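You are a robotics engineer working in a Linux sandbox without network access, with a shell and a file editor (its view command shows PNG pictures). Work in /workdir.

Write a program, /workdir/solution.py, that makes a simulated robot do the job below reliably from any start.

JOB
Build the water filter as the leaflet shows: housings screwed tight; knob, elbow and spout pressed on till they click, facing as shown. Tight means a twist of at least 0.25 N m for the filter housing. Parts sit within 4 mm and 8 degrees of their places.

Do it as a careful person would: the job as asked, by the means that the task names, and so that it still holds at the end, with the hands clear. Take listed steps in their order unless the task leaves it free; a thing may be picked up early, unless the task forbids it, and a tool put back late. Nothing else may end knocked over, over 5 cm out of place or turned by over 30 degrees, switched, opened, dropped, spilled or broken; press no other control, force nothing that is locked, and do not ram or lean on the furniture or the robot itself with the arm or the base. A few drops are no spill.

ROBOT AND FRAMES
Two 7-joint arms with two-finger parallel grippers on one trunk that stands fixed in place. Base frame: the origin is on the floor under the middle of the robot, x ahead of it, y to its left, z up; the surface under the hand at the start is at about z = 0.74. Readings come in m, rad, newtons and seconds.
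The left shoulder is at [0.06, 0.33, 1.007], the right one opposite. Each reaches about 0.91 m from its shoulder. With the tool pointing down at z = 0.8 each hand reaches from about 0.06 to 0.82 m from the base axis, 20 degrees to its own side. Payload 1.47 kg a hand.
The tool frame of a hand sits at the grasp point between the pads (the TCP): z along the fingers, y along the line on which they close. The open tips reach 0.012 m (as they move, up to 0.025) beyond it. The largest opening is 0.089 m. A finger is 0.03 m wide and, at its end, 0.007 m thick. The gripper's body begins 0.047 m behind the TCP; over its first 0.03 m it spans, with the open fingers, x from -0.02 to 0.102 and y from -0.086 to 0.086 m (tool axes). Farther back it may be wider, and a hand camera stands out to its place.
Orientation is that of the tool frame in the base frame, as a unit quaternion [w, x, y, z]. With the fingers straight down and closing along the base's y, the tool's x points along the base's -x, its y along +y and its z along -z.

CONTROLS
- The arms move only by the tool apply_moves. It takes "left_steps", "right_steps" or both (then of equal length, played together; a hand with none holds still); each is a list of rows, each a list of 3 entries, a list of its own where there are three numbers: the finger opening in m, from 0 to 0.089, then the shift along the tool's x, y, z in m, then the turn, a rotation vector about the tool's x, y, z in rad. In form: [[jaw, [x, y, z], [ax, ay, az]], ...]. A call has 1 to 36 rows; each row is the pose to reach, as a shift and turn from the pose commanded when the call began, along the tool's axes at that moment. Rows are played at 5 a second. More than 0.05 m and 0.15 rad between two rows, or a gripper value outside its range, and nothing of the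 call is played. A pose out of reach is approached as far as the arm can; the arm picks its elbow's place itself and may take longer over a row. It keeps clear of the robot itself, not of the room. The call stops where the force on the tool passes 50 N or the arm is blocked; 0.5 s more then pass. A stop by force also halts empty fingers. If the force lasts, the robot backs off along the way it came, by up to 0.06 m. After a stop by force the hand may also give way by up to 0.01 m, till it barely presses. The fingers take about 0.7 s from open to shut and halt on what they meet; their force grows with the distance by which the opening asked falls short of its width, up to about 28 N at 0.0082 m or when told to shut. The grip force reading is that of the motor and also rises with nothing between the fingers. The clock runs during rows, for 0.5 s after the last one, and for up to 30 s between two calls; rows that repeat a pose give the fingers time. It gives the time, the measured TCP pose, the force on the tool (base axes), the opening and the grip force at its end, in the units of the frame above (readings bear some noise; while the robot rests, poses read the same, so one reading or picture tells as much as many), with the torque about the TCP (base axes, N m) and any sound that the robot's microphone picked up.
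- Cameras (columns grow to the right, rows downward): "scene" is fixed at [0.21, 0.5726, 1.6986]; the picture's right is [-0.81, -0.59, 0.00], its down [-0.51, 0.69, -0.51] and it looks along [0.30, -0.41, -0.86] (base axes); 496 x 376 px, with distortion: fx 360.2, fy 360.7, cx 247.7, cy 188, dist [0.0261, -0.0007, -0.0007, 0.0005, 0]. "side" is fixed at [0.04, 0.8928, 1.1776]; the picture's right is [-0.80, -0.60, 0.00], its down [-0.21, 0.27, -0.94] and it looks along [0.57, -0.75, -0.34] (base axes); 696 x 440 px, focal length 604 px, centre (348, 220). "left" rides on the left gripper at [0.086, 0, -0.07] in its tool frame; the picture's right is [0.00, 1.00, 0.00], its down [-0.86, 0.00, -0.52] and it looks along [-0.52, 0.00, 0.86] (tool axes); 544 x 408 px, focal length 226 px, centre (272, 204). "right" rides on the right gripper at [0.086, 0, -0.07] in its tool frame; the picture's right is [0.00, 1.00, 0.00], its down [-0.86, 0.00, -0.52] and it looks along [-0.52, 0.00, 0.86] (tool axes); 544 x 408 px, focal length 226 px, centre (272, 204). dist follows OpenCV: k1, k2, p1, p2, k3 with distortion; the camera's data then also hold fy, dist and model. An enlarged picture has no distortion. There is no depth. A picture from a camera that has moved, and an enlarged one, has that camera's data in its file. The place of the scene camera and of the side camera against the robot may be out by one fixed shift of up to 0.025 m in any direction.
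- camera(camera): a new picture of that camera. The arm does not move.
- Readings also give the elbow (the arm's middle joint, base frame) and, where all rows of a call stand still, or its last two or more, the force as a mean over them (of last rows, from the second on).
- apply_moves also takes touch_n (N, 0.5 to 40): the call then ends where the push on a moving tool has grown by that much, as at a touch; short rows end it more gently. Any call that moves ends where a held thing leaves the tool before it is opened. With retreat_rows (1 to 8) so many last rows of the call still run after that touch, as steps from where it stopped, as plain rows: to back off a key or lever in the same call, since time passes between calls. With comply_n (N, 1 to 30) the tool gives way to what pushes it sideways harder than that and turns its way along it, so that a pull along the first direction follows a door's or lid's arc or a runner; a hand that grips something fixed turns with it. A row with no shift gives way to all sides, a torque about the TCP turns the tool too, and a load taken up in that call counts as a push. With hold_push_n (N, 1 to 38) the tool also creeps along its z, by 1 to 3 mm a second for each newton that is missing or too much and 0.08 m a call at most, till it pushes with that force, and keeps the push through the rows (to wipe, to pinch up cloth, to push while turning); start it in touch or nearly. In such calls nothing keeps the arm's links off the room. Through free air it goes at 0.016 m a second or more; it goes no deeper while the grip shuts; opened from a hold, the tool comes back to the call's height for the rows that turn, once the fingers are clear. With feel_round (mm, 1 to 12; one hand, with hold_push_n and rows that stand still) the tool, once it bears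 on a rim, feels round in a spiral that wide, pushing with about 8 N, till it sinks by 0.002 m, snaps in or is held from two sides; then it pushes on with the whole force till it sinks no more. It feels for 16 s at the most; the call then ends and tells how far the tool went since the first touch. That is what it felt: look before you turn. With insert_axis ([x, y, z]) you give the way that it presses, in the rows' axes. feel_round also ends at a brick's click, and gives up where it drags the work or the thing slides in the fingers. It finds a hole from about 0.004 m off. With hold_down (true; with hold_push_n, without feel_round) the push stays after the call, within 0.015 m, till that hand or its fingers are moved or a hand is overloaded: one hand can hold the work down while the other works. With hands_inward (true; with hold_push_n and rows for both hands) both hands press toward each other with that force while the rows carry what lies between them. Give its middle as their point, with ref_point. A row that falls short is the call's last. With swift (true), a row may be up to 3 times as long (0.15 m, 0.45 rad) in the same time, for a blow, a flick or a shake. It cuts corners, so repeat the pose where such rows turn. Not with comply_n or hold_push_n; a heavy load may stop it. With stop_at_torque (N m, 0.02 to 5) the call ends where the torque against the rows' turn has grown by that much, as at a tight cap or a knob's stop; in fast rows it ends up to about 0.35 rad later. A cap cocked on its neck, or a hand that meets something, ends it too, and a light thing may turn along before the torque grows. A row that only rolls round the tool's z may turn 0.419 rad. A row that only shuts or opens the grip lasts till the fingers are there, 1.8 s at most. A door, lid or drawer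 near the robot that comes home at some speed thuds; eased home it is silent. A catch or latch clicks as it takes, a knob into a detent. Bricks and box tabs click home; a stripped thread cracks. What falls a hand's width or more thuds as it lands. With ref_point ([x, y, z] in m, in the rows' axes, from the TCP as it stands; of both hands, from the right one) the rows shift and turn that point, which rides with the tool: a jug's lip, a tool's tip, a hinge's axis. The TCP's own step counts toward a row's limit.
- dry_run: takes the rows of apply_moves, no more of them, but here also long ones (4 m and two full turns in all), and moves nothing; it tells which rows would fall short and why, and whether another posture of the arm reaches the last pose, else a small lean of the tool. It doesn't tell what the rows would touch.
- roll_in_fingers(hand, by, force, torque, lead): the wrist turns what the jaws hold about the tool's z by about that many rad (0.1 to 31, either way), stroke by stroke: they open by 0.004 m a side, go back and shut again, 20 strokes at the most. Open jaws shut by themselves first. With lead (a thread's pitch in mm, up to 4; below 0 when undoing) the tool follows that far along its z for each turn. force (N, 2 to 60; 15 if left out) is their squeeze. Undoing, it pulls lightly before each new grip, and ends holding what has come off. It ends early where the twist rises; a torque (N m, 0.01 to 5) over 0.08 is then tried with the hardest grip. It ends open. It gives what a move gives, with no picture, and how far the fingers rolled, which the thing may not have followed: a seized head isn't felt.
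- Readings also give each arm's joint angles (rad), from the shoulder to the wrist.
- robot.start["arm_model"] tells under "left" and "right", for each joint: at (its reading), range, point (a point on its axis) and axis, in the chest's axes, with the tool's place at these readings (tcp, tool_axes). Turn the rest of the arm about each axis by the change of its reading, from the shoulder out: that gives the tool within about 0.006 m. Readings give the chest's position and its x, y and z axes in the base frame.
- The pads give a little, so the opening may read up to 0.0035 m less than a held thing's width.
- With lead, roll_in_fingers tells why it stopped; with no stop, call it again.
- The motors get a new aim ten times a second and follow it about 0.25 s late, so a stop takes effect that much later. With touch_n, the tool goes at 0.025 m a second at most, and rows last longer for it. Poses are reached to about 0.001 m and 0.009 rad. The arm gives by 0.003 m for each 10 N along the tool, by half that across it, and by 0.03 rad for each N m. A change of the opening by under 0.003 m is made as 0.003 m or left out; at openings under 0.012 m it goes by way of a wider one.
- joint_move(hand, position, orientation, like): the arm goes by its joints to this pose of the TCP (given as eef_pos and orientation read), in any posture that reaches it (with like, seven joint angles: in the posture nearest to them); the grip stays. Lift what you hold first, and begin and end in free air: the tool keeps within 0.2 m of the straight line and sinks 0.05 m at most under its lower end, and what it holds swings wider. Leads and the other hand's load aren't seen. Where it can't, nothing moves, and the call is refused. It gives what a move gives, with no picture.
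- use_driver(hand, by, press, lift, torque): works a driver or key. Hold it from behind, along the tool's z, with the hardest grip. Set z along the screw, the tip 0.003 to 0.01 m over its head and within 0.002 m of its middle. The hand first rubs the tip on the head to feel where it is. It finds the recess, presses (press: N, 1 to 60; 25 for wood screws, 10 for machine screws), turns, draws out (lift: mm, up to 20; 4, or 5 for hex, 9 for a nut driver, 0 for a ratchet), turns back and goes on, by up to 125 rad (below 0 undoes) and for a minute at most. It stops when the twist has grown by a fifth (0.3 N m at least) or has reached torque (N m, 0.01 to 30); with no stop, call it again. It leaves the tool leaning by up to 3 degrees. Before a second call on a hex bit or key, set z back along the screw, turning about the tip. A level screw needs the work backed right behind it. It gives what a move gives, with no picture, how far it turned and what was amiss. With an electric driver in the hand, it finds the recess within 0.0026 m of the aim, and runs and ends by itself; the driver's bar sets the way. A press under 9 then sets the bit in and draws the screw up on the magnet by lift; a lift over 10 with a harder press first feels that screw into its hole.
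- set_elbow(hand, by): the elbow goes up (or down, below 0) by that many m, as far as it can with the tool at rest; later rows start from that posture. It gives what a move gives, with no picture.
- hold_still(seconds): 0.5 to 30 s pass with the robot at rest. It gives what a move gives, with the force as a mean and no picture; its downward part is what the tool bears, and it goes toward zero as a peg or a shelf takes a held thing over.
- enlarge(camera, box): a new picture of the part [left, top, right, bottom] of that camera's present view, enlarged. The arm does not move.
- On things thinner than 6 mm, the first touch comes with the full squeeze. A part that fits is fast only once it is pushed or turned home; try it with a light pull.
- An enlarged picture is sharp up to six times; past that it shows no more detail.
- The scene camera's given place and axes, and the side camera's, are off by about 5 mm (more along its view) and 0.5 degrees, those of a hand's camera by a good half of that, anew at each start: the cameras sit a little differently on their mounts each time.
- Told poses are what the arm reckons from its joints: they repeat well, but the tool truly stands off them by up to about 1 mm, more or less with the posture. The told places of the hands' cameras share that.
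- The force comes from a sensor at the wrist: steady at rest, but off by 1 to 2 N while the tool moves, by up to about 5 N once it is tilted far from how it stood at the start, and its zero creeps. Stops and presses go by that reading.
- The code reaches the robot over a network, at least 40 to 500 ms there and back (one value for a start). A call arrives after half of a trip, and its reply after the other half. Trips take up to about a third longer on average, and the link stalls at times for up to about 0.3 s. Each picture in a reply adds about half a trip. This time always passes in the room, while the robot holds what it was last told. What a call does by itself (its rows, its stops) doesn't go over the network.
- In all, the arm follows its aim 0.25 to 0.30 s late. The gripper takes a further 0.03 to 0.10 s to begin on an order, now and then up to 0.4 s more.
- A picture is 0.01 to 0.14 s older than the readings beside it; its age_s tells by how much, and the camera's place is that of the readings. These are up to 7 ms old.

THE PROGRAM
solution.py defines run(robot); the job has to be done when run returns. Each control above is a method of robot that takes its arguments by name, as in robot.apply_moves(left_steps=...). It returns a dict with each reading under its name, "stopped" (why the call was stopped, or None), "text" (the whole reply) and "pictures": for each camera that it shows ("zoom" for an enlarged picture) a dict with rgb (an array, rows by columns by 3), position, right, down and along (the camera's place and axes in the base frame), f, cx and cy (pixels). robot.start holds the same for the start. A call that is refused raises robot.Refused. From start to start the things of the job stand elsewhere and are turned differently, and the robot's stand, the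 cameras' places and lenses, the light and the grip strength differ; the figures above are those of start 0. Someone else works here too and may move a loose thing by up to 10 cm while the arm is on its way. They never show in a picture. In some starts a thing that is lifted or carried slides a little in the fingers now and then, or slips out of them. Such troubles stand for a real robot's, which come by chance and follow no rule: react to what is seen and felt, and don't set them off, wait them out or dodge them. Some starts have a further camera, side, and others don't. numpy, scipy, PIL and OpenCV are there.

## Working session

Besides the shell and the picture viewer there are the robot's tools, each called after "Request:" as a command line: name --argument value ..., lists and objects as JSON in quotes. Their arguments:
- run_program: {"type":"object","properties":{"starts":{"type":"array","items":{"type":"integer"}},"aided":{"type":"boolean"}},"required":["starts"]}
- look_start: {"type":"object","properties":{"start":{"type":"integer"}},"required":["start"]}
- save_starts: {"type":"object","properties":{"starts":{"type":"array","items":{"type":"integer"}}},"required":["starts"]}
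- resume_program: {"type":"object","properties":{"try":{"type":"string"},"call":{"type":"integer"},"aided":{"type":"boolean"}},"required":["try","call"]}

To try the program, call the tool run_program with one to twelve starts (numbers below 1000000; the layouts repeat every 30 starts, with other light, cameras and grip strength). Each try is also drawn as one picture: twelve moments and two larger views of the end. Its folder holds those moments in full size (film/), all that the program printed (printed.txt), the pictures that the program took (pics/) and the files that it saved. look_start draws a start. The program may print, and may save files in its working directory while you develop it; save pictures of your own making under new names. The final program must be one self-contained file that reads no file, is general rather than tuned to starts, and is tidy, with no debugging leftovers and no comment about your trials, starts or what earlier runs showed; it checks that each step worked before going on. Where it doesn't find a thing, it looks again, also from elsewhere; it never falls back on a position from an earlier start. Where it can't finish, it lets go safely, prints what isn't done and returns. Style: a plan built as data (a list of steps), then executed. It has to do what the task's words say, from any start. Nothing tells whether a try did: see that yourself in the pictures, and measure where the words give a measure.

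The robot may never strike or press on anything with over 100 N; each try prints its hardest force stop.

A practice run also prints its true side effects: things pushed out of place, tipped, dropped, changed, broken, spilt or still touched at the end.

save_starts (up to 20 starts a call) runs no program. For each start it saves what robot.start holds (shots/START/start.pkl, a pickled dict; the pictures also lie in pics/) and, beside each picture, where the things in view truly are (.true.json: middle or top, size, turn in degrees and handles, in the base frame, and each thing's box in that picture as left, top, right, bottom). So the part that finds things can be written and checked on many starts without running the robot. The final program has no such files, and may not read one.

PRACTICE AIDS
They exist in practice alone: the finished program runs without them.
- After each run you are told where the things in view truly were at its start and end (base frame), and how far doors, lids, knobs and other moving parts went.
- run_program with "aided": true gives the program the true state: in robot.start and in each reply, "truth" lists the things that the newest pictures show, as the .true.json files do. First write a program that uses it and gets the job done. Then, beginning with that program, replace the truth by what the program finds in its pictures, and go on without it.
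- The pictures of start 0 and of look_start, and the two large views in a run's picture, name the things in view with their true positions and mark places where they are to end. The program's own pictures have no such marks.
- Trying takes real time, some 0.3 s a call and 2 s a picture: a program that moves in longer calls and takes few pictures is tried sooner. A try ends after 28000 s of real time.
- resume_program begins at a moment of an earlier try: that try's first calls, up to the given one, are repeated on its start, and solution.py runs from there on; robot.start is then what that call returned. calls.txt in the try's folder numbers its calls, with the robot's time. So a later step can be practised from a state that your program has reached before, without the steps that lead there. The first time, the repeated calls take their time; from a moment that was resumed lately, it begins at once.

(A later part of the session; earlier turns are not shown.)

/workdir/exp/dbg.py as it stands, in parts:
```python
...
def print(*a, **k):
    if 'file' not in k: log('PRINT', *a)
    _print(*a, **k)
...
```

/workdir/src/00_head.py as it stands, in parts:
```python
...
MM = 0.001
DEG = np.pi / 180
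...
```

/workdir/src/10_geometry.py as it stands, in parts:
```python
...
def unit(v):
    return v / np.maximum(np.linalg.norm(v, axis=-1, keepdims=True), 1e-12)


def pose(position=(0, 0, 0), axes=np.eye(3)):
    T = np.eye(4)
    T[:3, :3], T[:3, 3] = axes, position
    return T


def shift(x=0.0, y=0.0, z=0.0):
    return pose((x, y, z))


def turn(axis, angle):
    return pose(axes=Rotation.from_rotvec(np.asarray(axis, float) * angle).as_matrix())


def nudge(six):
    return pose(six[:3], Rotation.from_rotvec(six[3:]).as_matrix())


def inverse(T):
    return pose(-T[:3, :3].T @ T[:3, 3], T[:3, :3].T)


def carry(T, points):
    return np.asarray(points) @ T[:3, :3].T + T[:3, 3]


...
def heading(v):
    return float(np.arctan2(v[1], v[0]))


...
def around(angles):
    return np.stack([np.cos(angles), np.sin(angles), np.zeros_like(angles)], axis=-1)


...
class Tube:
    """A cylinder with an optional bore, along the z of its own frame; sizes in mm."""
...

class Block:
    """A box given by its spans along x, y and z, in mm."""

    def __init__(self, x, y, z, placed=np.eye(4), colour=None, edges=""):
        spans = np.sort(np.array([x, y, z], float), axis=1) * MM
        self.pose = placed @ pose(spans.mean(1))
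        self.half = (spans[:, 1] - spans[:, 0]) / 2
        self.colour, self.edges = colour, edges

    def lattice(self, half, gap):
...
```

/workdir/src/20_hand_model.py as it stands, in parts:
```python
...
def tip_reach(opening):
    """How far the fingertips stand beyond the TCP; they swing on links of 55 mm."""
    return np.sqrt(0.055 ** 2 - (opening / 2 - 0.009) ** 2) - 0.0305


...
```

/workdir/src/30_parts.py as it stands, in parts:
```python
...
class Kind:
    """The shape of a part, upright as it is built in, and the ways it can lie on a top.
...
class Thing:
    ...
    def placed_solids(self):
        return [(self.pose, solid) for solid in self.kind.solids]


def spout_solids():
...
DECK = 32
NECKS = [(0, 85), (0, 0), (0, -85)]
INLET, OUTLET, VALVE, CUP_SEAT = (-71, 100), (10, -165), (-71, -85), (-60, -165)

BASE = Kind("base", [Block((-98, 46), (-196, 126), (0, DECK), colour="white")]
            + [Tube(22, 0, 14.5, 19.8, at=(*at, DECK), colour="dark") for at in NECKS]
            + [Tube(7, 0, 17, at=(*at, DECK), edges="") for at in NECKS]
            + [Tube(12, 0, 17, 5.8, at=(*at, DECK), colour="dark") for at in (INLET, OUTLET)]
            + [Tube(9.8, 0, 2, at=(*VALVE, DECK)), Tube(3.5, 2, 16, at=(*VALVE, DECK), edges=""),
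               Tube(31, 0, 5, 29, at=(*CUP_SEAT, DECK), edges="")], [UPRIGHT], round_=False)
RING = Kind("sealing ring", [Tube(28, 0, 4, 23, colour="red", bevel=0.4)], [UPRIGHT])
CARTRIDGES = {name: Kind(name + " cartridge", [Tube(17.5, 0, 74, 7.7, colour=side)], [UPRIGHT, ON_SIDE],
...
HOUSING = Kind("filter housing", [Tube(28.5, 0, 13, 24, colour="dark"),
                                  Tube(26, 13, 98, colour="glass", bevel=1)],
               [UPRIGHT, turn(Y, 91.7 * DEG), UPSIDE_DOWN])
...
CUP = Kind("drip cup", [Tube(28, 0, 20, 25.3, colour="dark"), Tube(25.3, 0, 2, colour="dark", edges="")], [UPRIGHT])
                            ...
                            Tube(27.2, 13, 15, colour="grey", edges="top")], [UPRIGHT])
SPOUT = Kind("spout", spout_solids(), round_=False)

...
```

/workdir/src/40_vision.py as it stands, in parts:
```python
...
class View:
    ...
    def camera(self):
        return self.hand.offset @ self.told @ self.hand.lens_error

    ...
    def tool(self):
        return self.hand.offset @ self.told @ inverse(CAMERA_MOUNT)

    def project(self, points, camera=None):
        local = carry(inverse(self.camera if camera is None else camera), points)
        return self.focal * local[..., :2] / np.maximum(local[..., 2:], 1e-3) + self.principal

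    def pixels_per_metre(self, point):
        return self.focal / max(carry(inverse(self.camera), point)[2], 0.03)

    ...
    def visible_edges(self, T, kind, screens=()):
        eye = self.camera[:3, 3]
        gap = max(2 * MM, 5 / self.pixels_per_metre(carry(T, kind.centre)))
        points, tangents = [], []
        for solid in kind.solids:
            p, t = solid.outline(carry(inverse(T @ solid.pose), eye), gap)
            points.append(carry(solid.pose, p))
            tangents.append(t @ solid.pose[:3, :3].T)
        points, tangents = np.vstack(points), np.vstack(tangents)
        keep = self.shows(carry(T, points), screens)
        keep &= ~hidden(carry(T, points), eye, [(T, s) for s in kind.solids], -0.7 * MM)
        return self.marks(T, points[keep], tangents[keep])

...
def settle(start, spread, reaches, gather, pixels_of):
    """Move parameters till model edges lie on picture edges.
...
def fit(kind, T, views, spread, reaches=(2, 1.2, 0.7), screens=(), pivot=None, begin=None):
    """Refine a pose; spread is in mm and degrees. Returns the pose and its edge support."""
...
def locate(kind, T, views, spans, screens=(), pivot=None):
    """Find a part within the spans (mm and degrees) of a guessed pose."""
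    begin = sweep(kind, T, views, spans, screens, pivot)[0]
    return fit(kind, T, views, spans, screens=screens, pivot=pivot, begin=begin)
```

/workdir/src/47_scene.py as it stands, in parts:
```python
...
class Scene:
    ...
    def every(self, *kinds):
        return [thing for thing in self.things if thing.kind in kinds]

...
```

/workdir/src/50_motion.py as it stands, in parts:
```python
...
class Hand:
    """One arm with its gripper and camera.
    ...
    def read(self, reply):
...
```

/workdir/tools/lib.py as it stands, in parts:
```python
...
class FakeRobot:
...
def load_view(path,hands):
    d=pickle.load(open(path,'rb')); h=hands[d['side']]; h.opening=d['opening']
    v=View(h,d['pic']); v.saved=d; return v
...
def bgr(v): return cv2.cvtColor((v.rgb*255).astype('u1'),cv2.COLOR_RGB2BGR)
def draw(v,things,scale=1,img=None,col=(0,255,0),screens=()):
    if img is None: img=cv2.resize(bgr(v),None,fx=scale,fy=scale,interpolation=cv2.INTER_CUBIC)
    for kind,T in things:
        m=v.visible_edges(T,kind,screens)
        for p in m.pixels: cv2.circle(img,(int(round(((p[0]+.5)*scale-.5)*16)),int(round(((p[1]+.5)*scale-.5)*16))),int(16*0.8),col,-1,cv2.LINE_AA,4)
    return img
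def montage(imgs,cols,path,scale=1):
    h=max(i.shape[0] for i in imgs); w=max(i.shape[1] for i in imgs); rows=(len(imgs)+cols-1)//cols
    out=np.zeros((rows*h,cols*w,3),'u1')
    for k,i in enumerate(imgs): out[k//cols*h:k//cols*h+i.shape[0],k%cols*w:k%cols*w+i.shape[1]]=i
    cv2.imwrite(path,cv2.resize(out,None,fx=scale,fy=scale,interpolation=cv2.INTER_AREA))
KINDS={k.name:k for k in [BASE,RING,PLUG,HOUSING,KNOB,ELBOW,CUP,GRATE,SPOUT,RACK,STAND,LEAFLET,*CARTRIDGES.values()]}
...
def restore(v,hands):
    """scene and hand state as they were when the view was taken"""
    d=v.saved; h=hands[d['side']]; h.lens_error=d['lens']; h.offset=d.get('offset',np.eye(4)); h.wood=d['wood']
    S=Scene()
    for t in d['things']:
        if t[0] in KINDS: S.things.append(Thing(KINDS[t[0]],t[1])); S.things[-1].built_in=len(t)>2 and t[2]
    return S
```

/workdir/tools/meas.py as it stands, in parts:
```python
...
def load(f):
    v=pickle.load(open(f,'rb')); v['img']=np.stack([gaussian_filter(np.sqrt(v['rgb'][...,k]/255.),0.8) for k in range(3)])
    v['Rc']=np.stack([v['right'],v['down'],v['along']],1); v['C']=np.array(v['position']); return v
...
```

View /tmp/m.png

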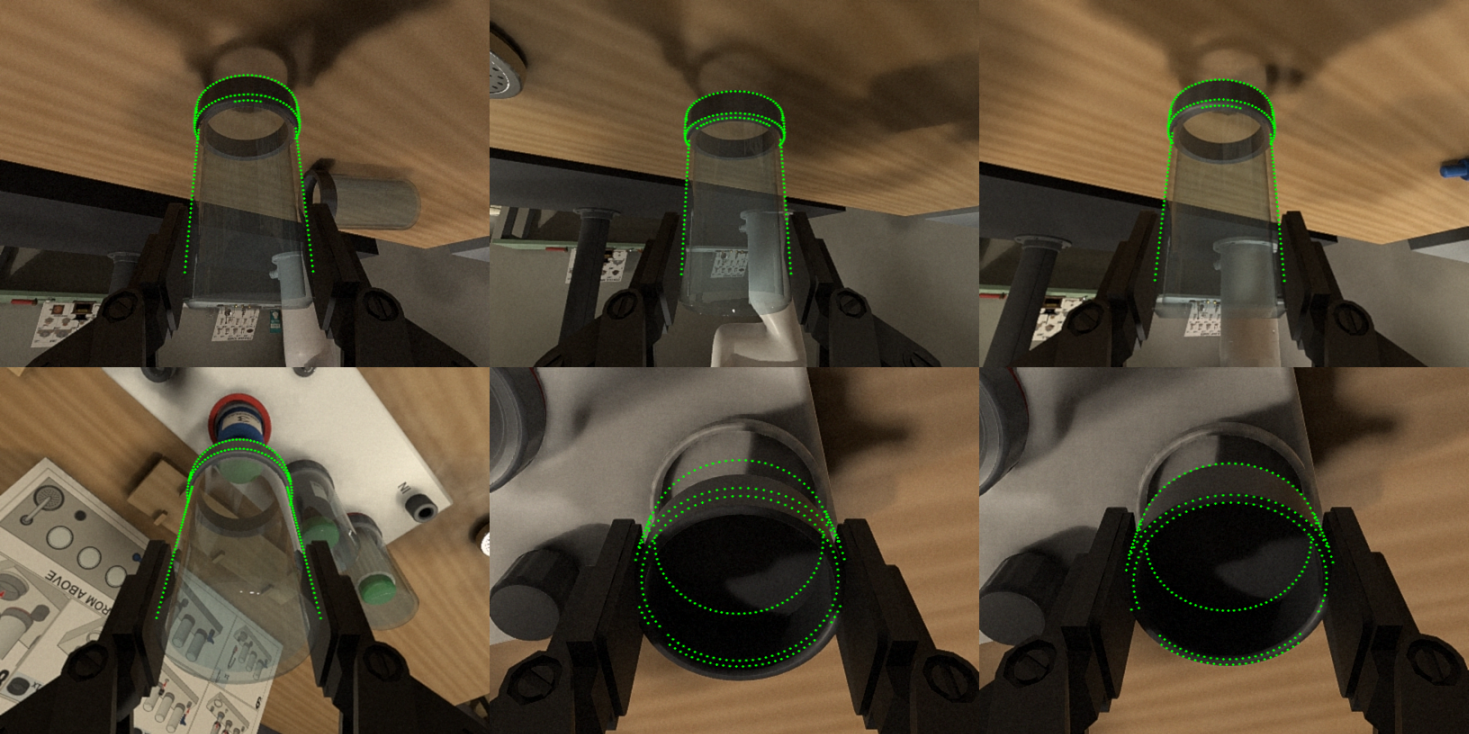

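```bash
cd /workdir && python3 - <<'E'
import re
p='src/10_geometry.py'; s=open(p).read()
s=s.replace('''class Block:
''','''class Hoop(Tube):
    """A ring with a rounded section."""

    def outline(self, eye, gap):
        angles = np.linspace(0, 2 * np.pi, int(6.3 * self.radius / gap) + 6, endpoint=False)
        outward, tangents = around(angles), around(angles + np.pi / 2)
        cord = outward * (self.radius + self.bore) / 2 + Z * (self.low + self.high) / 2
        across = np.cross(tangents, eye - cord)
        half = np.array([self.radius - self.bore, self.high - self.low]) / 2
        rim = unit(np.stack([(across * outward).sum(1), across[:, 2]], axis=1) * half) * half
        edge = rim[:, :1] * outward + rim[:, 1:] * Z
        return np.vstack([cord + edge, cord - edge]), np.vstack([tangents, tangents])

    def blocks(self, points, eye, grow):
        return super().blocks(points, eye, grow - 0.4 * MM)


class Block:
''',1)
open(p,'w').write(s)
p='src/40_vision.py'; s=open(p).read()
s=s.replace("[(T, s) for s in kind.solids], -0.7 * MM)","[(T, s) for s in kind.solids if s.colour != \"glass\"], -0.7 * MM)")
open(p,'w').write(s)
E
cat > /tmp/a.py <<'E'
exec(open('/workdir/tools/lib.py').read())
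views=[]
for n in (0,1,2,3,4,5,7,8):
    r=FakeRobot(n); hands={s:Hand(r,s) for s in ('left','right')}
    v=load_view(f'runs/015_start{n}/v019.pkl',hands); S=restore(v,hands)
    ring=min(S.every(RING),key=lambda t:np.linalg.norm(v.project(t.middle)-v.size/2))
    T=locate(RING,ring.pose,[v],(4,4,0,0,0,0))[0]
    x0=np.zeros(5)
    def kind(x): return Kind('r',[Hoop(28+x[2]/MM,0-x[4]/MM,4+x[4]/MM,23+x[3]/MM)])
    def gather(x):
        return [v.visible_edges(shift(x[0],x[1])@T,kind(x))]
    def pix(x,i,m):
        p=m.points.copy(); r=np.hypot(p[:,0],p[:,1]); 
        x1=cur[0]
        f=(r-(0.023+x1[3]))/(0.005+x1[2]-x1[3]); r2=0.023+x[3]+f*(0.005+x[2]-x[3]); p[:,:2]*=(r2/r)[:,None]
        p[:,2]=0.002+(p[:,2]-0.002)*(0.002+x[4])/(0.002+x1[4])
        return v.project(carry(shift(x[0],x[1])@T,p))
    cur=[x0]
    def g(x): cur[0]=x.copy(); return gather(x)
    x,s=settle(x0,np.array([2,2,2,2,2])*MM,(2,1.2,.7,.7,.7),g,pix)
    print(n,(x/MM).round(2),round(s,2))
# cup seat
for n,k in ((2,73),(2,79),(4,86),(5,82)):
    r=FakeRobot(n); hands={s:Hand(r,s) for s in ('left','right')}
    v=load_view(f'runs/015_start{n}/v{k:03d}.pkl',hands); S=restore(v,hands); B=S.every(BASE)[0]
    best=[]
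    for ro,ri,h in product((30,30.5,31,31.5),(28.3,28.8,29.3),(3,4,5,6)):
        K=Kind('s',[Tube(ro,0,h,ri,at=(*CUP_SEAT,DECK))])
        T,s=locate(K,B.pose,[v],(3,3,0,0,0,0),Thing(CUP,v.tool@v.saved['hold']).placed_solids())
        best.append((round(s,2),ro,ri,h,((T-B.pose)[:2,3]/MM).round(1).tolist()))
    print(n,sorted(best)[-3:])
    tr=pickle.load(open(sorted(glob.glob(f'runs/015_start{n}/v*.pkl'))[-8 if n==5 else -6],'rb'))['truth']
    print([(t['name'],t['centre']) for t in tr if t['name'] in('drip cup','tap knob','drip grate')], B.pose[:2,3])
E
python3 /tmp/a.py
```

```text
0 [-0.15  0.05 -0.18 -0.52  1.37] 0.97
1 [ 0.41 -0.25 -0.1  -0.53  1.63] 1.0
2 [ 0.06 -0.16  0.13 -0.27 -1.79] 0.95
3 [-0.17 -0.27  0.08 -0.5   1.13] 1.0
4 [-0.24 -0.07  0.07 -0.48  1.07] 0.99
5 [-0.16  0.03 -0.03 -0.55  1.07] 1.0
7 [-0.26 -0.11  0.07 -0.45  1.05] 1.0
8 [ 0.22 -0.26  0.04 -0.44  1.82] 0.99
2 [(0.66, 31.5, 28.3, 3, [-1.2, -0.1]), (0.73, 30, 29.3, 4, [-1.5, 1.0]), (0.79, 30, 29.3, 3, [-1.6, 1.1])]
[('drip cup', [0.578, 0.019, 0.782]), ('drip grate', [0.787, 0.53, 0.747]), ('tap knob', [0.568, 0.1, 0.786])] [0.6399 0.184 ]
2 [(0.68, 30, 29.3, 4, [-1.1, 1.4]), (0.69, 30, 29.3, 3, [-0.8, 1.6]), (0.71, 31.5, 28.3, 6, [-1.5, -0.7])]
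[('drip cup', [0.578, 0.019, 0.782]), ('drip grate', [0.787, 0.53, 0.747]), ('tap knob', [0.568, 0.1, 0.786])] [0.6399 0.184 ]
4 [(0.72, 30, 28.3, 5, [-1.1, -0.0]), (0.72, 30, 28.3, 6, [-1.4, -0.2]), (0.76, 31.5, 28.3, 6, [-1.6, -0.2])]
[('drip cup', [0.529, -0.129, 0.782]), ('drip grate', [0.345, 0.09, 0.747]), ('tap knob', [0.518, -0.05, 0.786])] [0.5893 0.0343]
5 [(0.67, 30, 29.3, 5, [-1.2, 0.9]), (0.68, 30, 29.3, 6, [-1.3, 0.7]), (0.71, 31.5, 28.3, 6, [-1.7, -0.6])]
[('drip cup', [0.53, -0.031, 0.782]), ('drip grate', [0.467, 0.371, 0.747]), ('tap knob', [0.519, 0.05, 0.786])] [0.5896 0.1345]
```

```bash
cd /workdir && python3 - <<'E'
p='src/10_geometry.py'; s=open(p).read()
a=s.index('class Hoop'); b=s.index('class Block:')
s=s[:a]+'''class Hoop(Tube):
    """A ring of round cord."""

    def outline(self, eye, gap):
        angles = np.linspace(0, 2 * np.pi, int(6.3 * self.radius / gap) + 6, endpoint=False)
        tangents = around(angles + np.pi / 2)
        cord = around(angles) * (self.radius + self.bore) / 2 + Z * (self.low + self.high) / 2
        across = unit(np.cross(tangents, eye - cord)) * (self.radius - self.bore) / 2
        return np.vstack([cord + across, cord - across]), np.vstack([tangents, tangents])


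'''+s[b:]
open(p,'w').write(s)
p='src/30_parts.py'; s=open(p).read()
s=s.replace('Tube(28, 0, 4, 23, colour="red", bevel=0.4)','Hoop(28, 0, 4, 22.5, colour="red")')
s=s.replace('(-71, -85), (-60, -165)','(-71.3, -85), (-61.2, -165)')
s=s.replace('Tube(31, 0, 5, 29, at=(*CUP_SEAT, DECK), edges="")','Tube(31.5, 0, 5.5, 28.7, at=(*CUP_SEAT, DECK), edges="")')
s=s.replace('SPOUT = Kind("spout", spout_solids(), round_=False)','SPOUT = Kind("spout", spout_solids(), [turn(X, 90 * DEG), turn(X, -90 * DEG)], round_=False)')
open(p,'w').write(s)
E
cat > tools/evalheld.py <<'E'
exec(open('/workdir/tools/lib.py').read())
import collections
rng=np.random.default_rng(0)
def truth_err(d,kind,T):
    c=carry(T,kind.centre); ts=[t for t in d['truth'] or [] if t['name']==kind.name]
    if not ts: return np.zeros(3),0
    t=min(ts,key=lambda t:np.linalg.norm(t['centre']-c)); return (t['centre']-c)/MM-(0.4,0.6,0.4), t['tilt']
def mine(hand,view):
    kind,T=hand.held.kind,view.tool@hand.hold
    pads=view.tool@shift(z=tip_reach(hand.opening)-0.01)
    sway=3 if kind is RING else 1
    spin=0.7 if kind.round else 3
    near,s1=fit(kind,T,[view],(3,sway,0,0.7,3,spin),(3,2,1.2,0.7),pivot=pads)
    far=locate(kind,T,[view],(12,0,12,0,12,0),pivot=pads)[0]
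    far,s2=fit(kind,far,[view],(3,sway,3,0.7,3,spin),pivot=pads)
    return near,s1,far,s2
for run in sys.argv[2:]:
  for dirn in sorted(glob.glob(f'/workdir/runs/{run}_start*')):
    n=int(dirn.split('start')[1]); r=FakeRobot(n); hands={s:Hand(r,s) for s in ('left','right')}
    for f in sorted(glob.glob(dirn+'/v*.pkl')):
        d=pickle.load(open(f,'rb'))
        if not d['held'] or not any(k in d['held'] for k in sys.argv[1].split(',')): continue
        v=load_view(f,hands); restore(v,hands); h=v.hand; kind=KINDS[d['held']]
        h.hold=d['hold']; h.held=Thing(kind,v.tool@h.hold)
        near,s1,far,s2=mine(h,v)
        e=lambda T:truth_err(d,kind,T)[0].round(0).astype(int).tolist()
        h.hold=nudge(np.array([rng.uniform(-8,8)*MM,0,rng.uniform(-8,8)*MM,0,0,0]))@shift(z=.012)@turn(Y,rng.uniform(-6,6)*DEG)@shift(z=-.012)@h.hold
        n2,t1,f2,t2=mine(h,v)
        print(n,f[-7:-4],kind.name[-7:],'prior',e(v.tool@d['hold']),'near %.2f'%s1,e(near),'far %.2f'%s2,e(far),'| near %.2f'%t1,e(n2),'far %.2f'%t2,e(f2))
E
python3 tools/evalheld.py ring,housing 015 | sed 's/, /,/g'
```

```text
0 023 ng ring prior [-3,-1,1] near 0.56 [-2,0,1] far 0.91 [-2,-1,-2] | near 0.93 [-2,0,-3] far 0.57 [-4,0,-4]
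1 020 ng ring prior [-1,-2,0] near 0.94 [-2,0,0] far 0.91 [-2,-1,-1] | near 0.39 [3,3,9] far 0.94 [-2,-1,-1]
1 026 ng ring prior [-2,-1,0] near 1.00 [-1,-1,0] far 1.00 [-1,-1,0] | near 0.30 [-2,-3,3] far 1.00 [-1,-1,0]
2 020 ng ring prior [2,0,0] near 0.97 [0,0,1] far 0.78 [2,-1,-2] | near 0.29 [3,-6,3] far 0.77 [2,-1,-2]
2 023 ng ring prior [2,-1,0] near 0.95 [0,0,0] far 0.82 [1,-1,-3] | near 0.73 [3,-3,-8] far 0.82 [1,-1,-3]
2 026 ng ring prior [-1,2,0] near 0.99 [1,0,0] far 0.97 [0,0,-1] | near 0.42 [1,-1,8] far 0.97 [0,0,-1]
2 047 housing prior [0,-1,0] near 0.60 [1,-1,-1] far 0.34 [11,5,2] | near 0.28 [5,2,-4] far 0.40 [-1,-2,5]
2 049 housing prior [0,-1,0] near 0.52 [0,-1,0] far 0.58 [0,-1,2] | near 0.48 [-2,-4,3] far 0.52 [0,-1,1]
2 052 housing prior [0,-1,0] near 0.58 [0,-1,0] far 0.56 [0,-1,0] | near 0.29 [-4,-2,-1] far 0.38 [3,1,-5]
2 054 housing prior [0,-1,0] near 0.54 [0,-1,0] far 0.56 [0,-1,2] | near 0.36 [4,6,3] far 0.56 [0,-1,2]
2 057 housing prior [-1,-1,0] near 0.56 [-1,-1,0] far 0.48 [1,-1,1] | near 0.31 [-2,0,-2] far 0.44 [1,-1,1]
2 059 housing prior [0,0,-1] near 0.56 [0,0,-1] far 0.57 [0,0,-1] | near 0.47 [-1,-1,1] far 0.55 [1,0,1]
2 061 housing prior [0,-1,0] near 0.50 [0,-1,0] far 0.49 [-1,-2,3] | near 0.33 [0,0,6] far 0.40 [-4,-5,-2]
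3 020 ng ring prior [0,-1,1] near 0.99 [0,-1,0] far 0.99 [0,-1,0] | near 0.79 [1,0,1] far 0.99 [0,-1,0]
4 020 ng ring prior [0,0,0] near 0.96 [0,0,0] far 0.95 [-1,1,-1] | near 0.83 [-1,2,-2] far 0.95 [-1,1,-1]
4 029 ng ring prior [-1,1,9] near 0.42 [-1,0,9] far 0.51 [1,-5,7] | near 0.34 [-3,8,5] far 0.51 [0,-2,-3]
4 032 ng ring prior [1,2,9] near 0.37 [1,2,9] far 0.37 [6,-1,20] | near 0.45 [6,-1,14] far 0.36 [8,-2,23]
4 036 ng ring prior [0,1,1] near 0.78 [1,0,1] far 0.99 [0,1,-1] | near 0.43 [2,-6,8] far 0.58 [-1,4,-2]
4 060 housing prior [-1,0,0] near 0.59 [-1,0,0] far 0.59 [-1,0,1] | near 0.37 [-1,0,-6] far 0.40 [-2,0,4]
4 062 housing prior [1,0,0] near 0.57 [0,0,0] far 0.59 [0,0,2] | near 0.40 [3,2,-4] far 0.52 [0,0,9]
4 065 housing prior [-1,0,0] near 0.47 [-1,0,0] far 0.44 [1,1,1] | near 0.27 [-1,0,-5] far 0.22 [9,6,0]
4 069 housing prior [1,1,0] near 0.58 [1,1,0] far 0.57 [0,1,3] | near 0.35 [2,3,-3] far 0.53 [0,0,1]
4 072 housing prior [0,0,0] near 0.58 [-1,-1,1] far 0.32 [-1,-1,-5] | near 0.46 [6,3,4] far 0.56 [-1,-1,0]
4 074 housing prior [0,1,0] near 0.62 [0,1,0] far 0.61 [0,1,1] | near 0.49 [1,-2,2] far 0.39 [3,-12,-2]
5 020 ng ring prior [1,0,0] near 1.00 [1,0,0] far 0.99 [1,-1,0] | near 0.40 [1,1,7] far 0.99 [1,-1,0]
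5 023 ng ring prior [0,0,1] near 0.99 [0,-1,1] far 0.98 [0,-1,0] | near 0.75 [0,0,2] far 0.76 [1,0,1]
5 030 ng ring prior [0,1,10] near 0.31 [0,0,10] far 0.52 [3,-3,2] | near 0.23 [-3,8,10] far 0.48 [2,-1,0]
5 051 housing prior [-2,-1,1] near 0.33 [-2,-2,1] far 0.45 [1,1,1] | near 0.35 [-2,-2,2] far 0.38 [4,2,-4]
5 053 housing prior [0,1,0] near 0.50 [0,0,0] far 0.46 [-1,-1,2] | near 0.42 [0,1,4] far 0.50 [-1,-1,1]
5 056 housing prior [-1,0,1] near 0.57 [-1,0,1] far 0.55 [-1,0,0] | near 0.15 [-9,-5,-1] far 0.52 [-1,0,0]
5 057 housing prior [0,0,-12] near 0.36 [1,0,-12] far 0.45 [0,0,2] | near 0.39 [-1,-1,-3] far 0.38 [0,0,8]
5 058 housing prior [-1,0,-12] near 0.36 [0,0,-12] far 0.42 [-1,0,3] | near 0.37 [-1,-1,-2] far 0.36 [2,2,-6]
5 062 housing prior [0,1,0] near 0.53 [0,1,0] far 0.57 [0,1,1] | near 0.41 [-1,-1,7] far 0.51 [-2,-2,2]
5 065 housing prior [-1,1,0] near 0.59 [-1,0,0] far 0.46 [2,0,2] | near 0.26 [-6,0,0] far 0.45 [2,0,2]
5 067 housing prior [-1,-1,0] near 0.58 [-1,0,0] far 0.59 [-1,-1,0] | near 0.30 [1,0,7] far 0.40 [-1,0,4]
5 069 housing prior [1,0,0] near 0.50 [0,0,0] far 0.52 [-1,-2,6] | near 0.37 [2,1,-1] far 0.33 [-3,-5,-3]
7 020 ng ring prior [-2,-1,0] near 0.79 [-1,0,-1] far 0.93 [-1,-1,-2] | near 0.46 [1,2,3] far 0.93 [-1,-1,-2]
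7 023 ng ring prior [-1,0,1] near 0.90 [-1,0,0] far 0.95 [-1,0,0] | near 0.36 [4,-4,4] far 0.95 [-1,0,0]
8 029 ng ring prior [0,1,9] near 0.33 [-1,2,9] far 0.70 [-1,0,-2] | near 0.27 [-1,7,9] far 0.48 [0,-3,2]
```

```bash
cd /workdir && cat > /tmp/a.py <<'E'
exec(open('/workdir/tools/lib.py').read())
ims=[]
for n,k,box in ((2,47,(180,60,370,200)),(5,69,(180,60,370,200)),(2,48,None)):
    r=FakeRobot(n); hands={s:Hand(r,s) for s in ('left','right')}
    v=load_view(f'runs/015_start{n}/v{k:03d}.pkl',hands); S=restore(v,hands)
    d=v.saved
    T=v.tool@d['hold'] if d['held'] else min(S.every(HOUSING),key=lambda t:np.linalg.norm(v.project(t.middle)-v.size/2)).pose
    c=v.project(carry(T,(0,0,.007))); w=v.pixels_per_metre(T[:3,3])*0.04
    sc=240/w
    im=cv2.resize(bgr(v),None,fx=sc,fy=sc,interpolation=cv2.INTER_CUBIC); im=(255*(im/255)**0.6).astype('u1')
    im2=draw(v,[(HOUSING,T)],sc,img=im.copy())
    x,y=(c*sc).astype(int)
    ims+= [im[max(y-200,0):y+200,max(x-240,0):x+240],im2[max(y-200,0):y+200,max(x-240,0):x+240]]
montage([ims[i] for i in (0,2,4,1,3,5)],3,'/tmp/m.png',1)
E
python3 /tmp/a.py
```

```text
(no output)
```

View /tmp/m.png

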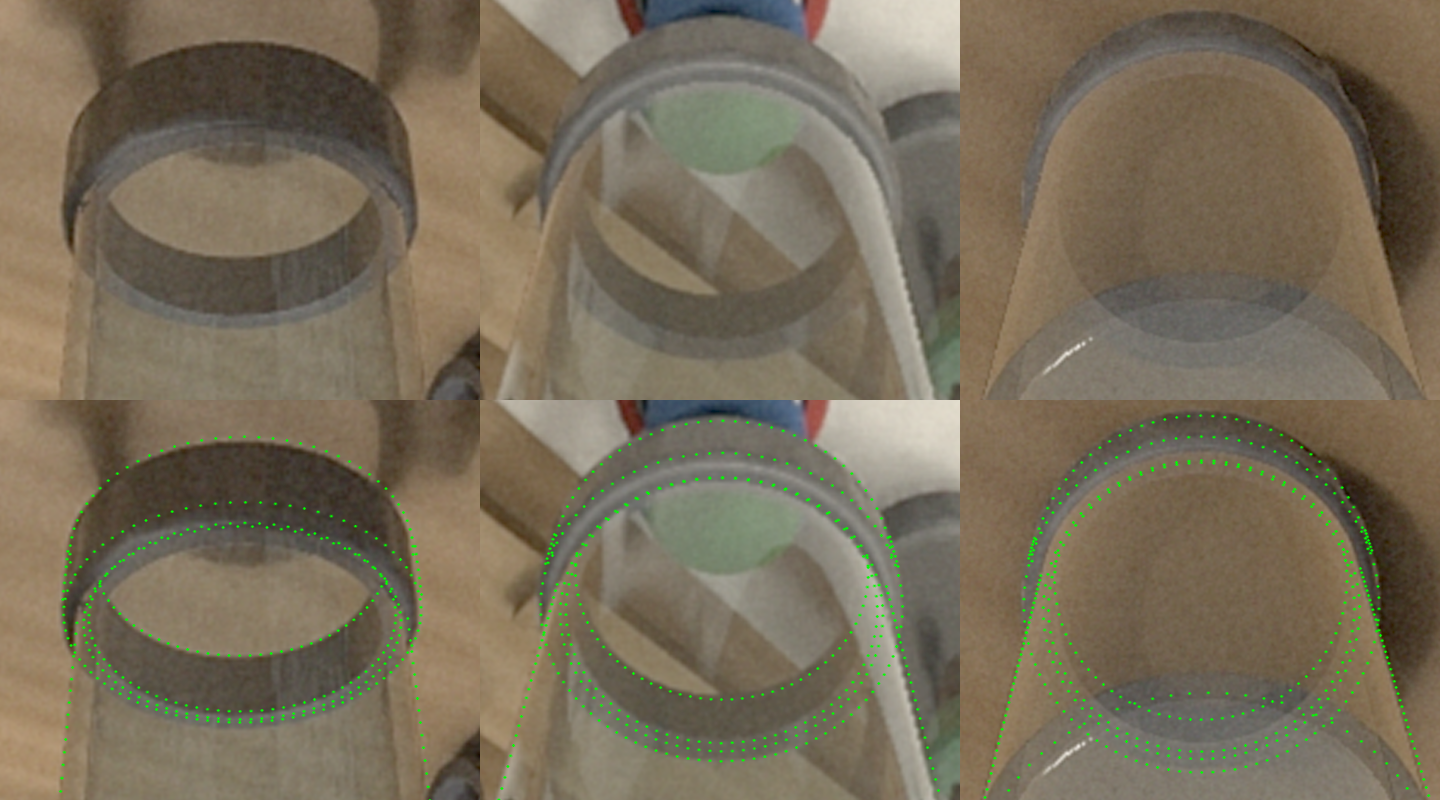

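```bash
cd /workdir && cat > /tmp/a.py <<'E'
exec(open('/workdir/tools/lib.py').read())
cases=[]
for n,ks in ((2,(46,47,48,49,50,52,54,57,59,61)),(4,(60,62,65,69,72,74)),(5,(51,53,56,62,65,67,69))):
  for k in ks:
    r=FakeRobot(n); hands={s:Hand(r,s) for s in ('left','right')}
    v=load_view(f'runs/015_start{n}/v{k:03d}.pkl',hands); S=restore(v,hands); d=v.saved
    T=v.tool@d['hold'] if d['held'] else min(S.every(HOUSING),key=lambda t:np.linalg.norm(v.project(t.middle)-v.size/2)).pose
    cases.append((v,T,bool(d['held'])))
for glass in ('glass','x'):
  for h,bev,bore in [(14,.3,24),(15,.3,24),(16,.3,24),(17,.3,24),(16,.7,24),(16,.3,23.5),(15.5,.3,23.5),(16,.3,23)]:
    K=Kind('h',[Tube(28.5,0,h,bore,bevel=bev),Tube(26,h-1,98,colour=glass,bevel=1)])
    out=[]
    for v,T,held in cases:
        pads=v.tool@shift(z=0.01)
        R,s=fit(K,T,[v],(3,1,0,0.7,3,.7),(3,2,1.2,0.7),pivot=pads) if held else fit(K,T,[v],(2,2,0,0,0,1))
        out.append(s)
    print(glass,h,bev,bore,np.mean(out).round(2),np.min(out).round(2))
E
python3 /tmp/a.py
```

```text
glass 14 0.3 24 0.53 0.32
glass 15 0.3 24 0.49 0.31
glass 16 0.3 24 0.52 0.31
glass 17 0.3 24 0.49 0.31
glass 16 0.7 24 0.5 0.32
glass 16 0.3 23.5 0.52 0.34
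glass 15.5 0.3 23.5 0.53 0.33
glass 16 0.3 23 0.52 0.36
x 14 0.3 24 0.74 0.6
x 15 0.3 24 0.73 0.63
x 16 0.3 24 0.75 0.6
x 17 0.3 24 0.74 0.56
x 16 0.7 24 0.7 0.59
x 16 0.3 23.5 0.75 0.6
x 15.5 0.3 23.5 0.74 0.58
x 16 0.3 23 0.75 0.6
```

```bash
cd /workdir && cat > /tmp/a.py <<'E'
exec(open('/workdir/tools/lib.py').read())
from scipy.signal import find_peaks
for n,ks in ((2,(46,47,49,51,52,57,59)),(4,(65,72,74)),(5,(65,69))):
  for k in ks:
    r=FakeRobot(n); hands={s:Hand(r,s) for s in ('left','right')}
    v=load_view(f'runs/015_start{n}/v{k:03d}.pkl',hands); S=restore(v,hands); d=v.saved
    T=v.tool@d['hold'] if d['held'] else min(S.every(HOUSING),key=lambda t:np.linalg.norm(v.project(t.middle)-v.size/2)).pose
    eye=carry(inverse(T),v.camera[:3,3]); a=heading(eye)
    zs=np.arange(-6,30,.1)
    def prof(rad,a):
        P=[v.project(carry(T,around(np.array(a+da))*rad*MM+zs[:,None]*MM*Z)) for da in np.arange(-.3,.31,.05)]
        p=np.mean([cv2.remap(v.smooth,q[None].astype('f4'),None,cv2.INTER_LINEAR)[0] for q in P],0)
        g=np.linalg.norm(np.gradient(p,axis=0),axis=1)*100
        return [(zs[i].round(1).item(),round(float(g[i]),1)) for i in find_peaks(g,0.12,prominence=.08)[0]]
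    print(n,k,'elev',round(np.degrees(np.arctan2(eye[2]-.014,np.hypot(*eye[:2])-.028))),'near',prof(28.5,a),'far',prof(24,a+np.pi))
E
python3 /tmp/a.py | sed 's/, /,/g'
```

```text
2 46 elev 28 near [(1.2,1.5),(4.3,0.1),(13.6,0.6),(15.6,2.0),(16.7,0.7),(17.8,2.5),(21.0,0.8),(24.0,0.3),(25.9,0.3)] far [(-3.9,0.6),(0.7,0.4),(2.1,0.2),(8.5,0.3),(14.2,0.6),(15.8,0.5),(19.2,0.1),(21.0,0.1)]
2 47 elev 44 near [(1.5,2.9),(8.4,0.1),(15.8,0.6),(17.9,0.6),(20.2,0.6),(23.4,0.7)] far [(0.9,1.9),(13.8,1.4),(16.7,0.7)]
2 49 elev 68 near [(-0.8,0.5),(3.4,0.1),(12.1,0.3),(16.6,0.4),(19.8,0.3),(24.2,0.6),(27.3,0.3)] far [(-0.9,0.9),(3.0,0.3),(11.6,0.7),(17.8,0.4)]
2 51 elev 28 near [(0.7,1.8),(12.5,0.2),(13.8,1.6),(15.2,1.9),(16.1,1.8),(17.4,3.3),(24.6,1.0),(25.5,0.3),(28.9,0.4)] far [(0.5,1.0),(6.3,0.4),(14.0,0.9),(15.4,0.3),(23.3,0.3)]
2 52 elev 44 near [(-0.0,2.4),(4.7,0.1),(12.5,0.9),(15.5,0.6),(16.7,0.2),(19.5,0.4),(23.0,0.8)] far [(-0.2,2.3),(12.7,1.6),(15.7,0.7)]
2 57 elev -47 near [(-4.7,0.2),(-3.4,3.8),(0.2,0.7),(1.1,0.2),(3.9,0.2),(4.9,0.1),(7.2,0.1),(12.7,4.5),(17.6,0.2),(19.0,0.1),(24.3,0.1),(26.2,0.2),(28.1,0.2)] far [(-1.3,3.1),(0.3,1.3),(2.2,2.0),(4.2,0.3),(5.7,0.1),(6.6,0.2),(8.7,0.2),(9.5,0.3),(12.5,0.5),(14.9,5.5)]
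2 59 elev 44 near [(0.6,2.3),(13.0,0.8),(14.7,0.7),(16.0,0.5),(19.7,0.3),(23.5,0.7)] far [(0.1,2.3),(6.6,0.1),(12.8,1.4),(15.7,0.8)]
4 65 elev 32 near [(-0.0,1.9),(10.4,0.1),(12.9,0.7),(14.9,0.1),(17.3,1.6),(26.5,1.7)] far [(0.1,1.8),(13.4,1.4),(15.2,0.6)]
4 72 elev 42 near [(-2.8,0.2),(0.7,1.2),(13.3,0.9),(15.5,0.5),(18.7,0.4),(24.8,0.2)] far [(0.2,1.6),(13.2,0.6),(15.7,0.8)]
4 74 elev 67 near [(-2.2,0.3),(1.8,0.7),(13.8,0.5),(18.6,0.9),(24.4,0.6),(28.2,0.6)] far [(0.7,2.1),(1.0,2.0),(13.1,1.7),(18.9,0.9)]
5 65 elev -48 near [(-3.2,3.1),(-0.9,0.1),(0.5,0.9),(2.5,0.1),(5.0,0.1),(6.9,0.2),(9.6,0.1),(12.8,4.8),(15.8,0.2),(20.9,0.1),(23.8,0.2)] far [(-3.2,0.3),(-1.5,1.5),(0.1,1.1),(2.1,1.5),(6.1,0.1),(7.2,0.2),(8.9,0.2),(10.2,0.2),(12.5,0.5),(14.6,4.0)]
5 69 elev 67 near [(-0.6,1.0),(11.4,0.1),(16.0,0.6),(19.3,0.5),(23.2,0.6),(26.5,0.2)] far [(-0.5,0.6),(11.9,0.5),(17.6,0.6)]
```

```bash
cd /workdir && cat > /tmp/a.py <<'E'
exec(open('/workdir/tools/lib.py').read())
cases=[]
for n,ks in ((2,(47,49,52,54,59,61)),(4,(60,62,65,69,72,74)),(5,(51,53,56,62,67,69))):
  for k in ks:
    r=FakeRobot(n); hands={s:Hand(r,s) for s in ('left','right')}
    v=load_view(f'runs/015_start{n}/v{k:03d}.pkl',hands); S=restore(v,hands); d=v.saved
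    cases.append((v,d['hold']))
def mine(kind,T,view):
    pads=view.tool@shift(z=0.01)
    near,s1=fit(kind,T,[view],(3,1,0,0.7,3,.7),(3,2,1.2,0.7),pivot=pads)
    far=locate(kind,T,[view],(10,0,10,0,10,0),pivot=pads)[0]
    far,s2=fit(kind,far,[view],(3,1,3,0.7,3,.7),pivot=pads)
    return (far,s2,s1) if s2>s1+0.08 else (near,s1,s1)
for name,glass,ce,ge in (('opaque','x','top foot sides','top foot sides'),('clear','glass','top foot sides','top foot sides'),('clear2','glass','top foot sides','top sides'),('clear3','glass','foot sides','top sides'),('opaque3','x','foot sides','top sides'),('opaque2','x','top foot sides','top sides')):
    K=Kind('h',[Tube(28.5,0,13,24,edges=ce),Tube(26,13,98,colour=glass,bevel=1,edges=ge)])
    rng=np.random.default_rng(0); a=[];b=[]
    for v,hold in cases:
        T=v.tool@hold
        R,s,s1=mine(K,T,v); a.append([np.linalg.norm((R-T)[:2,3])/MM,abs((R-T)[2,3])/MM,s])
        for _ in range(2):
            h=shift(rng.uniform(-6,6)*MM,0,rng.uniform(-6,6)*MM)@shift(z=.012)@turn(Y,rng.uniform(-4,4)*DEG)@shift(z=-.012)@hold
            R,s,s1=mine(K,v.tool@h,v); b.append([np.linalg.norm((R-T)[:2,3])/MM,abs((R-T)[2,3])/MM,s])
    a=np.array(a);b=np.array(b)
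    print(name,'still: xy',np.percentile(a[:,0],[50,100]).round(1),'z',np.percentile(a[:,1],[50,100]).round(1),'sup',np.percentile(a[:,2],[0,50]).round(2),'| slid: xy',np.percentile(b[:,0],[50,75,90]).round(1),'z',np.percentile(b[:,1],[50,75,90]).round(1))
E
python3 /tmp/a.py
```

```text
opaque still: xy [0.6 3. ] z [0.  0.4] sup [0.59 0.77] | slid: xy [0.6 1.3 3.9] z [1.4 3.  5.7]
clear still: xy [0.7 1.9] z [0.  0.4] sup [0.33 0.56] | slid: xy [1.2 1.9 3.7] z [1.5 2.8 4.7]
clear2 still: xy [0.5 2.7] z [0.  1.7] sup [0.5  0.64] | slid: xy [1.2 2.2 5.2] z [1.  1.8 4.9]
clear3 still: xy [0.6 2.7] z [0.  0.5] sup [0.61 0.71] | slid: xy [1.1 2.  5.5] z [1.2 1.8 3.5]
opaque3 still: xy [0.5 2.9] z [0.  0.4] sup [0.72 0.85] | slid: xy [1.  1.5 2.5] z [1.6 3.2 4.7]
opaque2 still: xy [0.6 3. ] z [0.  0.4] sup [0.59 0.77] | slid: xy [0.6 1.3 3.9] z [1.4 3.  5.7]
```

```bash
cd /workdir && awk -F'[][ ]' '$2>=594 && $2<=605' runs/015_start2/log.txt | cut -c1-110; awk -F'[][ ]' '$2>=490 && $2<=513' runs/015_start4/log.txt | cut -c1-130; sed -n '586,590p' runs/015_start2/calls.txt | cut -c1-300
```

```text
[594 1336s]   . r [ 0.33   -0.5201  1.0504] w88.9 F [-0.7  1.   0.1] J3 -0.0 J7 -1.8 
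[594 1336s] TAKE [0.784 0.534 0.747] drip grate l c2.1 g0.0 w55 p20 [yaw-165 lean19>yaw-135 lean19] to [0.577 
[595 1337s]   . l [0.7776 0.5321 0.8361] w68.9 F [-0.3 -0.1 -0.9] J3 -0.4 J7 -0.3 
[596 1338s]   . l [0.7772 0.5324 0.8358] w68.9 F [-0.2  0.  -1. ] J3 -0.4 J7 -0.3 
[597 1338s] locate v82 drip grate  sup 0.94 col 0.83 moved [ 2.  -3.4  0. ] [0. 0. 0.] TRUTH-est [ 0.5 -0.1 -0
[598 1339s]   . l [0.7787 0.5293 0.8359] w68.9 F [-0.2  0.  -0.9] J3 -0.4 J7 -0.3 
[599 1343s]   . l [0.7786 0.5294 0.7696] w68.9 F [-0.2 -0.2 -1.1] J3 -0.4 J7 -0.3 
[600 1344s]   . l [0.7786 0.529  0.7658] w68.9 F [-0.1 -0.1 -1. ] J3 -0.4 J7 -0.3 
[601 1346s]   . l [0.7801 0.5288 0.7661] w68.9 F [-0.3  0.  -0.8] J3 -0.4 J7 -0.3 
[602 1347s]   . l [0.7796 0.5281 0.7665] w68.9 F [-0.3 -0.1 -1. ] J3 -0.4 J7 -0.3 
[603 1349s]   . l [0.7795 0.5283 0.7669] w53.9 F [ 0.1  0.2 -0.6] J3 -0.4 J7 -0.3 
[604 1350s]   . l [0.7793 0.5278 0.8023] w53.9 F [-0.3 -0.1 -1.3] J3 -0.4 J7 -0.3 
[605 1356s]   . l [0.572  0.0137 0.8464] w53.9 F [-0.2  0.  -1.4] J3 -0.7 J7 1.4 
[490 1226s] locate v78 tap knob  sup 0.82 col 0.83 moved [-1.7  2.2  0. ] [0. 0. 0.] TRUTH-est [ 1.2 -1.3  0. ] tilt 0 yaw 167.0
[491 1228s]   . r [ 0.5143 -0.0463  0.8993] w36.4 F [ 0.6 -1.1 -0.8] J3 0.3 J7 -1.5 
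[492 1229s]   . l [0.3298 0.5197 1.0509] w60.5 F [ 0.5  0.2 -0.5] J3 -0.2 J7 -1.8 
[492 1229s] TAKE [ 0.592 -0.286  0.759] inlet elbow r c6.9 g0.2 w40 p-50 [yaw100 lean39>yaw-9 lean50] to [0.518 0.134 0.775]
[493 1236s]   . r [ 0.5045 -0.2328  0.8984] w53.6 F [ 0.3 -0.8 -1.2] J3 0.1 J7 1.4 
[494 1238s]   . r [ 0.5891 -0.2699  0.8498] w53.6 F [ 0.3 -0.8 -1.4] J3 0.0 J7 2.2 
[495 1239s]   . r [ 0.5888 -0.2699  0.8493] w53.6 F [ 0.7 -0.9 -1.2] J3 0.0 J7 2.2 
[496 1239s] locate v79 inlet elbow  sup 0.79 col 0.83 moved [0.6 0.  0. ] [ 0.  -0.   1.2] TRUTH-est [-0.4  0.7  1.1] tilt 90 yaw 
[497 1241s]   . r [ 0.5887 -0.2698  0.8493] w53.6 F [ 0.4 -1.1 -1.1] J3 0.0 J7 2.2 
[498 1245s]   . r [ 0.5897 -0.2707  0.7847] w53.6 F [ 0.5 -1.8  1.1] J3 -0.0 J7 2.3 
[499 1246s]   . r [ 0.5899 -0.2715  0.7831] w53.6 F [ 0.3 -1.4 -0.5] J3 -0.0 J7 2.3 stopped in row 3 (right hand): TOUCH; the comm
[499 1246s] PRINT elbow pressed into the inlet: the right hand met something
[500 1248s]   . r [ 0.5897 -0.2716  0.8636] w53.6 F [ 0.4 -0.8 -1.2] J3 0.0 J7 2.2 
[501 1249s]   . l [0.3298 0.5197 1.0509] w60.5 F [ 0.3 -0.3 -0.3] J3 -0.2 J7 -1.8 
[501 1249s] TAKE [ 0.592 -0.286  0.759] inlet elbow r c7.5 g0.2 w40 p-50 [yaw102 lean39>yaw-9 lean50] to [0.518 0.134 0.775]
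[502 1251s]   . r [ 0.5901 -0.2724  0.8513] w53.6 F [ 0.8 -0.6 -1. ] J3 0.0 J7 2.2 
[503 1252s]   . r [ 0.5898 -0.2725  0.8512] w53.6 F [ 0.5 -0.7 -1.1] J3 0.0 J7 2.2 
[504 1252s] locate v80 inlet elbow  sup 0.74 col 0.83 moved [-0.1  0.3  0. ] [-0.   0.  -0.1] TRUTH-est [0.7 0.4 1.1] tilt 90 yaw 
[505 1254s]   . r [ 0.5898 -0.2725  0.8511] w53.6 F [ 0.5 -0.8 -1.1] J3 0.0 J7 2.2 
[506 1257s]   . r [ 0.5899 -0.2724  0.7854] w53.6 F [ 0.6 -0.8 -1. ] J3 -0.0 J7 2.3 
[507 1259s]   . r [ 0.5902 -0.2727  0.7816] w53.6 F [ 0.7 -2.4  0.9] J3 -0.0 J7 2.3 
[508 1260s]   . r [ 0.5901 -0.2724  0.7816] w53.6 F [ 0.9 -2.9  1.9] J3 -0.0 J7 2.3 
[509 1262s]   . r [ 0.59   -0.2725  0.7816] w53.9 F [ 1.7 -2.   1.9] J3 -0.0 J7 2.3 
[510 1264s]   . r [ 0.589 -0.272  0.78 ] w39.2 F [ 0.5 -0.9  0.1] J3 -0.0 J7 2.3 
[511 1265s]   . r [ 0.5888 -0.2728  0.8151] w39.2 F [ 0.7 -1.  -0.8] J3 -0.0 J7 2.3 
[512 1271s]   . r [ 0.4693 -0.0347  0.8504] w39.2 F [ 0.7 -0.6 -0.8] J3 0.3 J7 0.1 
[513 1274s]   . r [0.4948 0.127  0.8506] w39.2 F [ 0.9 -0.3 -0.3] J3 0.4 J7 -1.0 
586 1324.8 s apply_moves
587 1325.7 s apply_moves
588 1325.9 s enlarge
589 1327.8 s apply_moves
590 1331.2 s apply_moves
```

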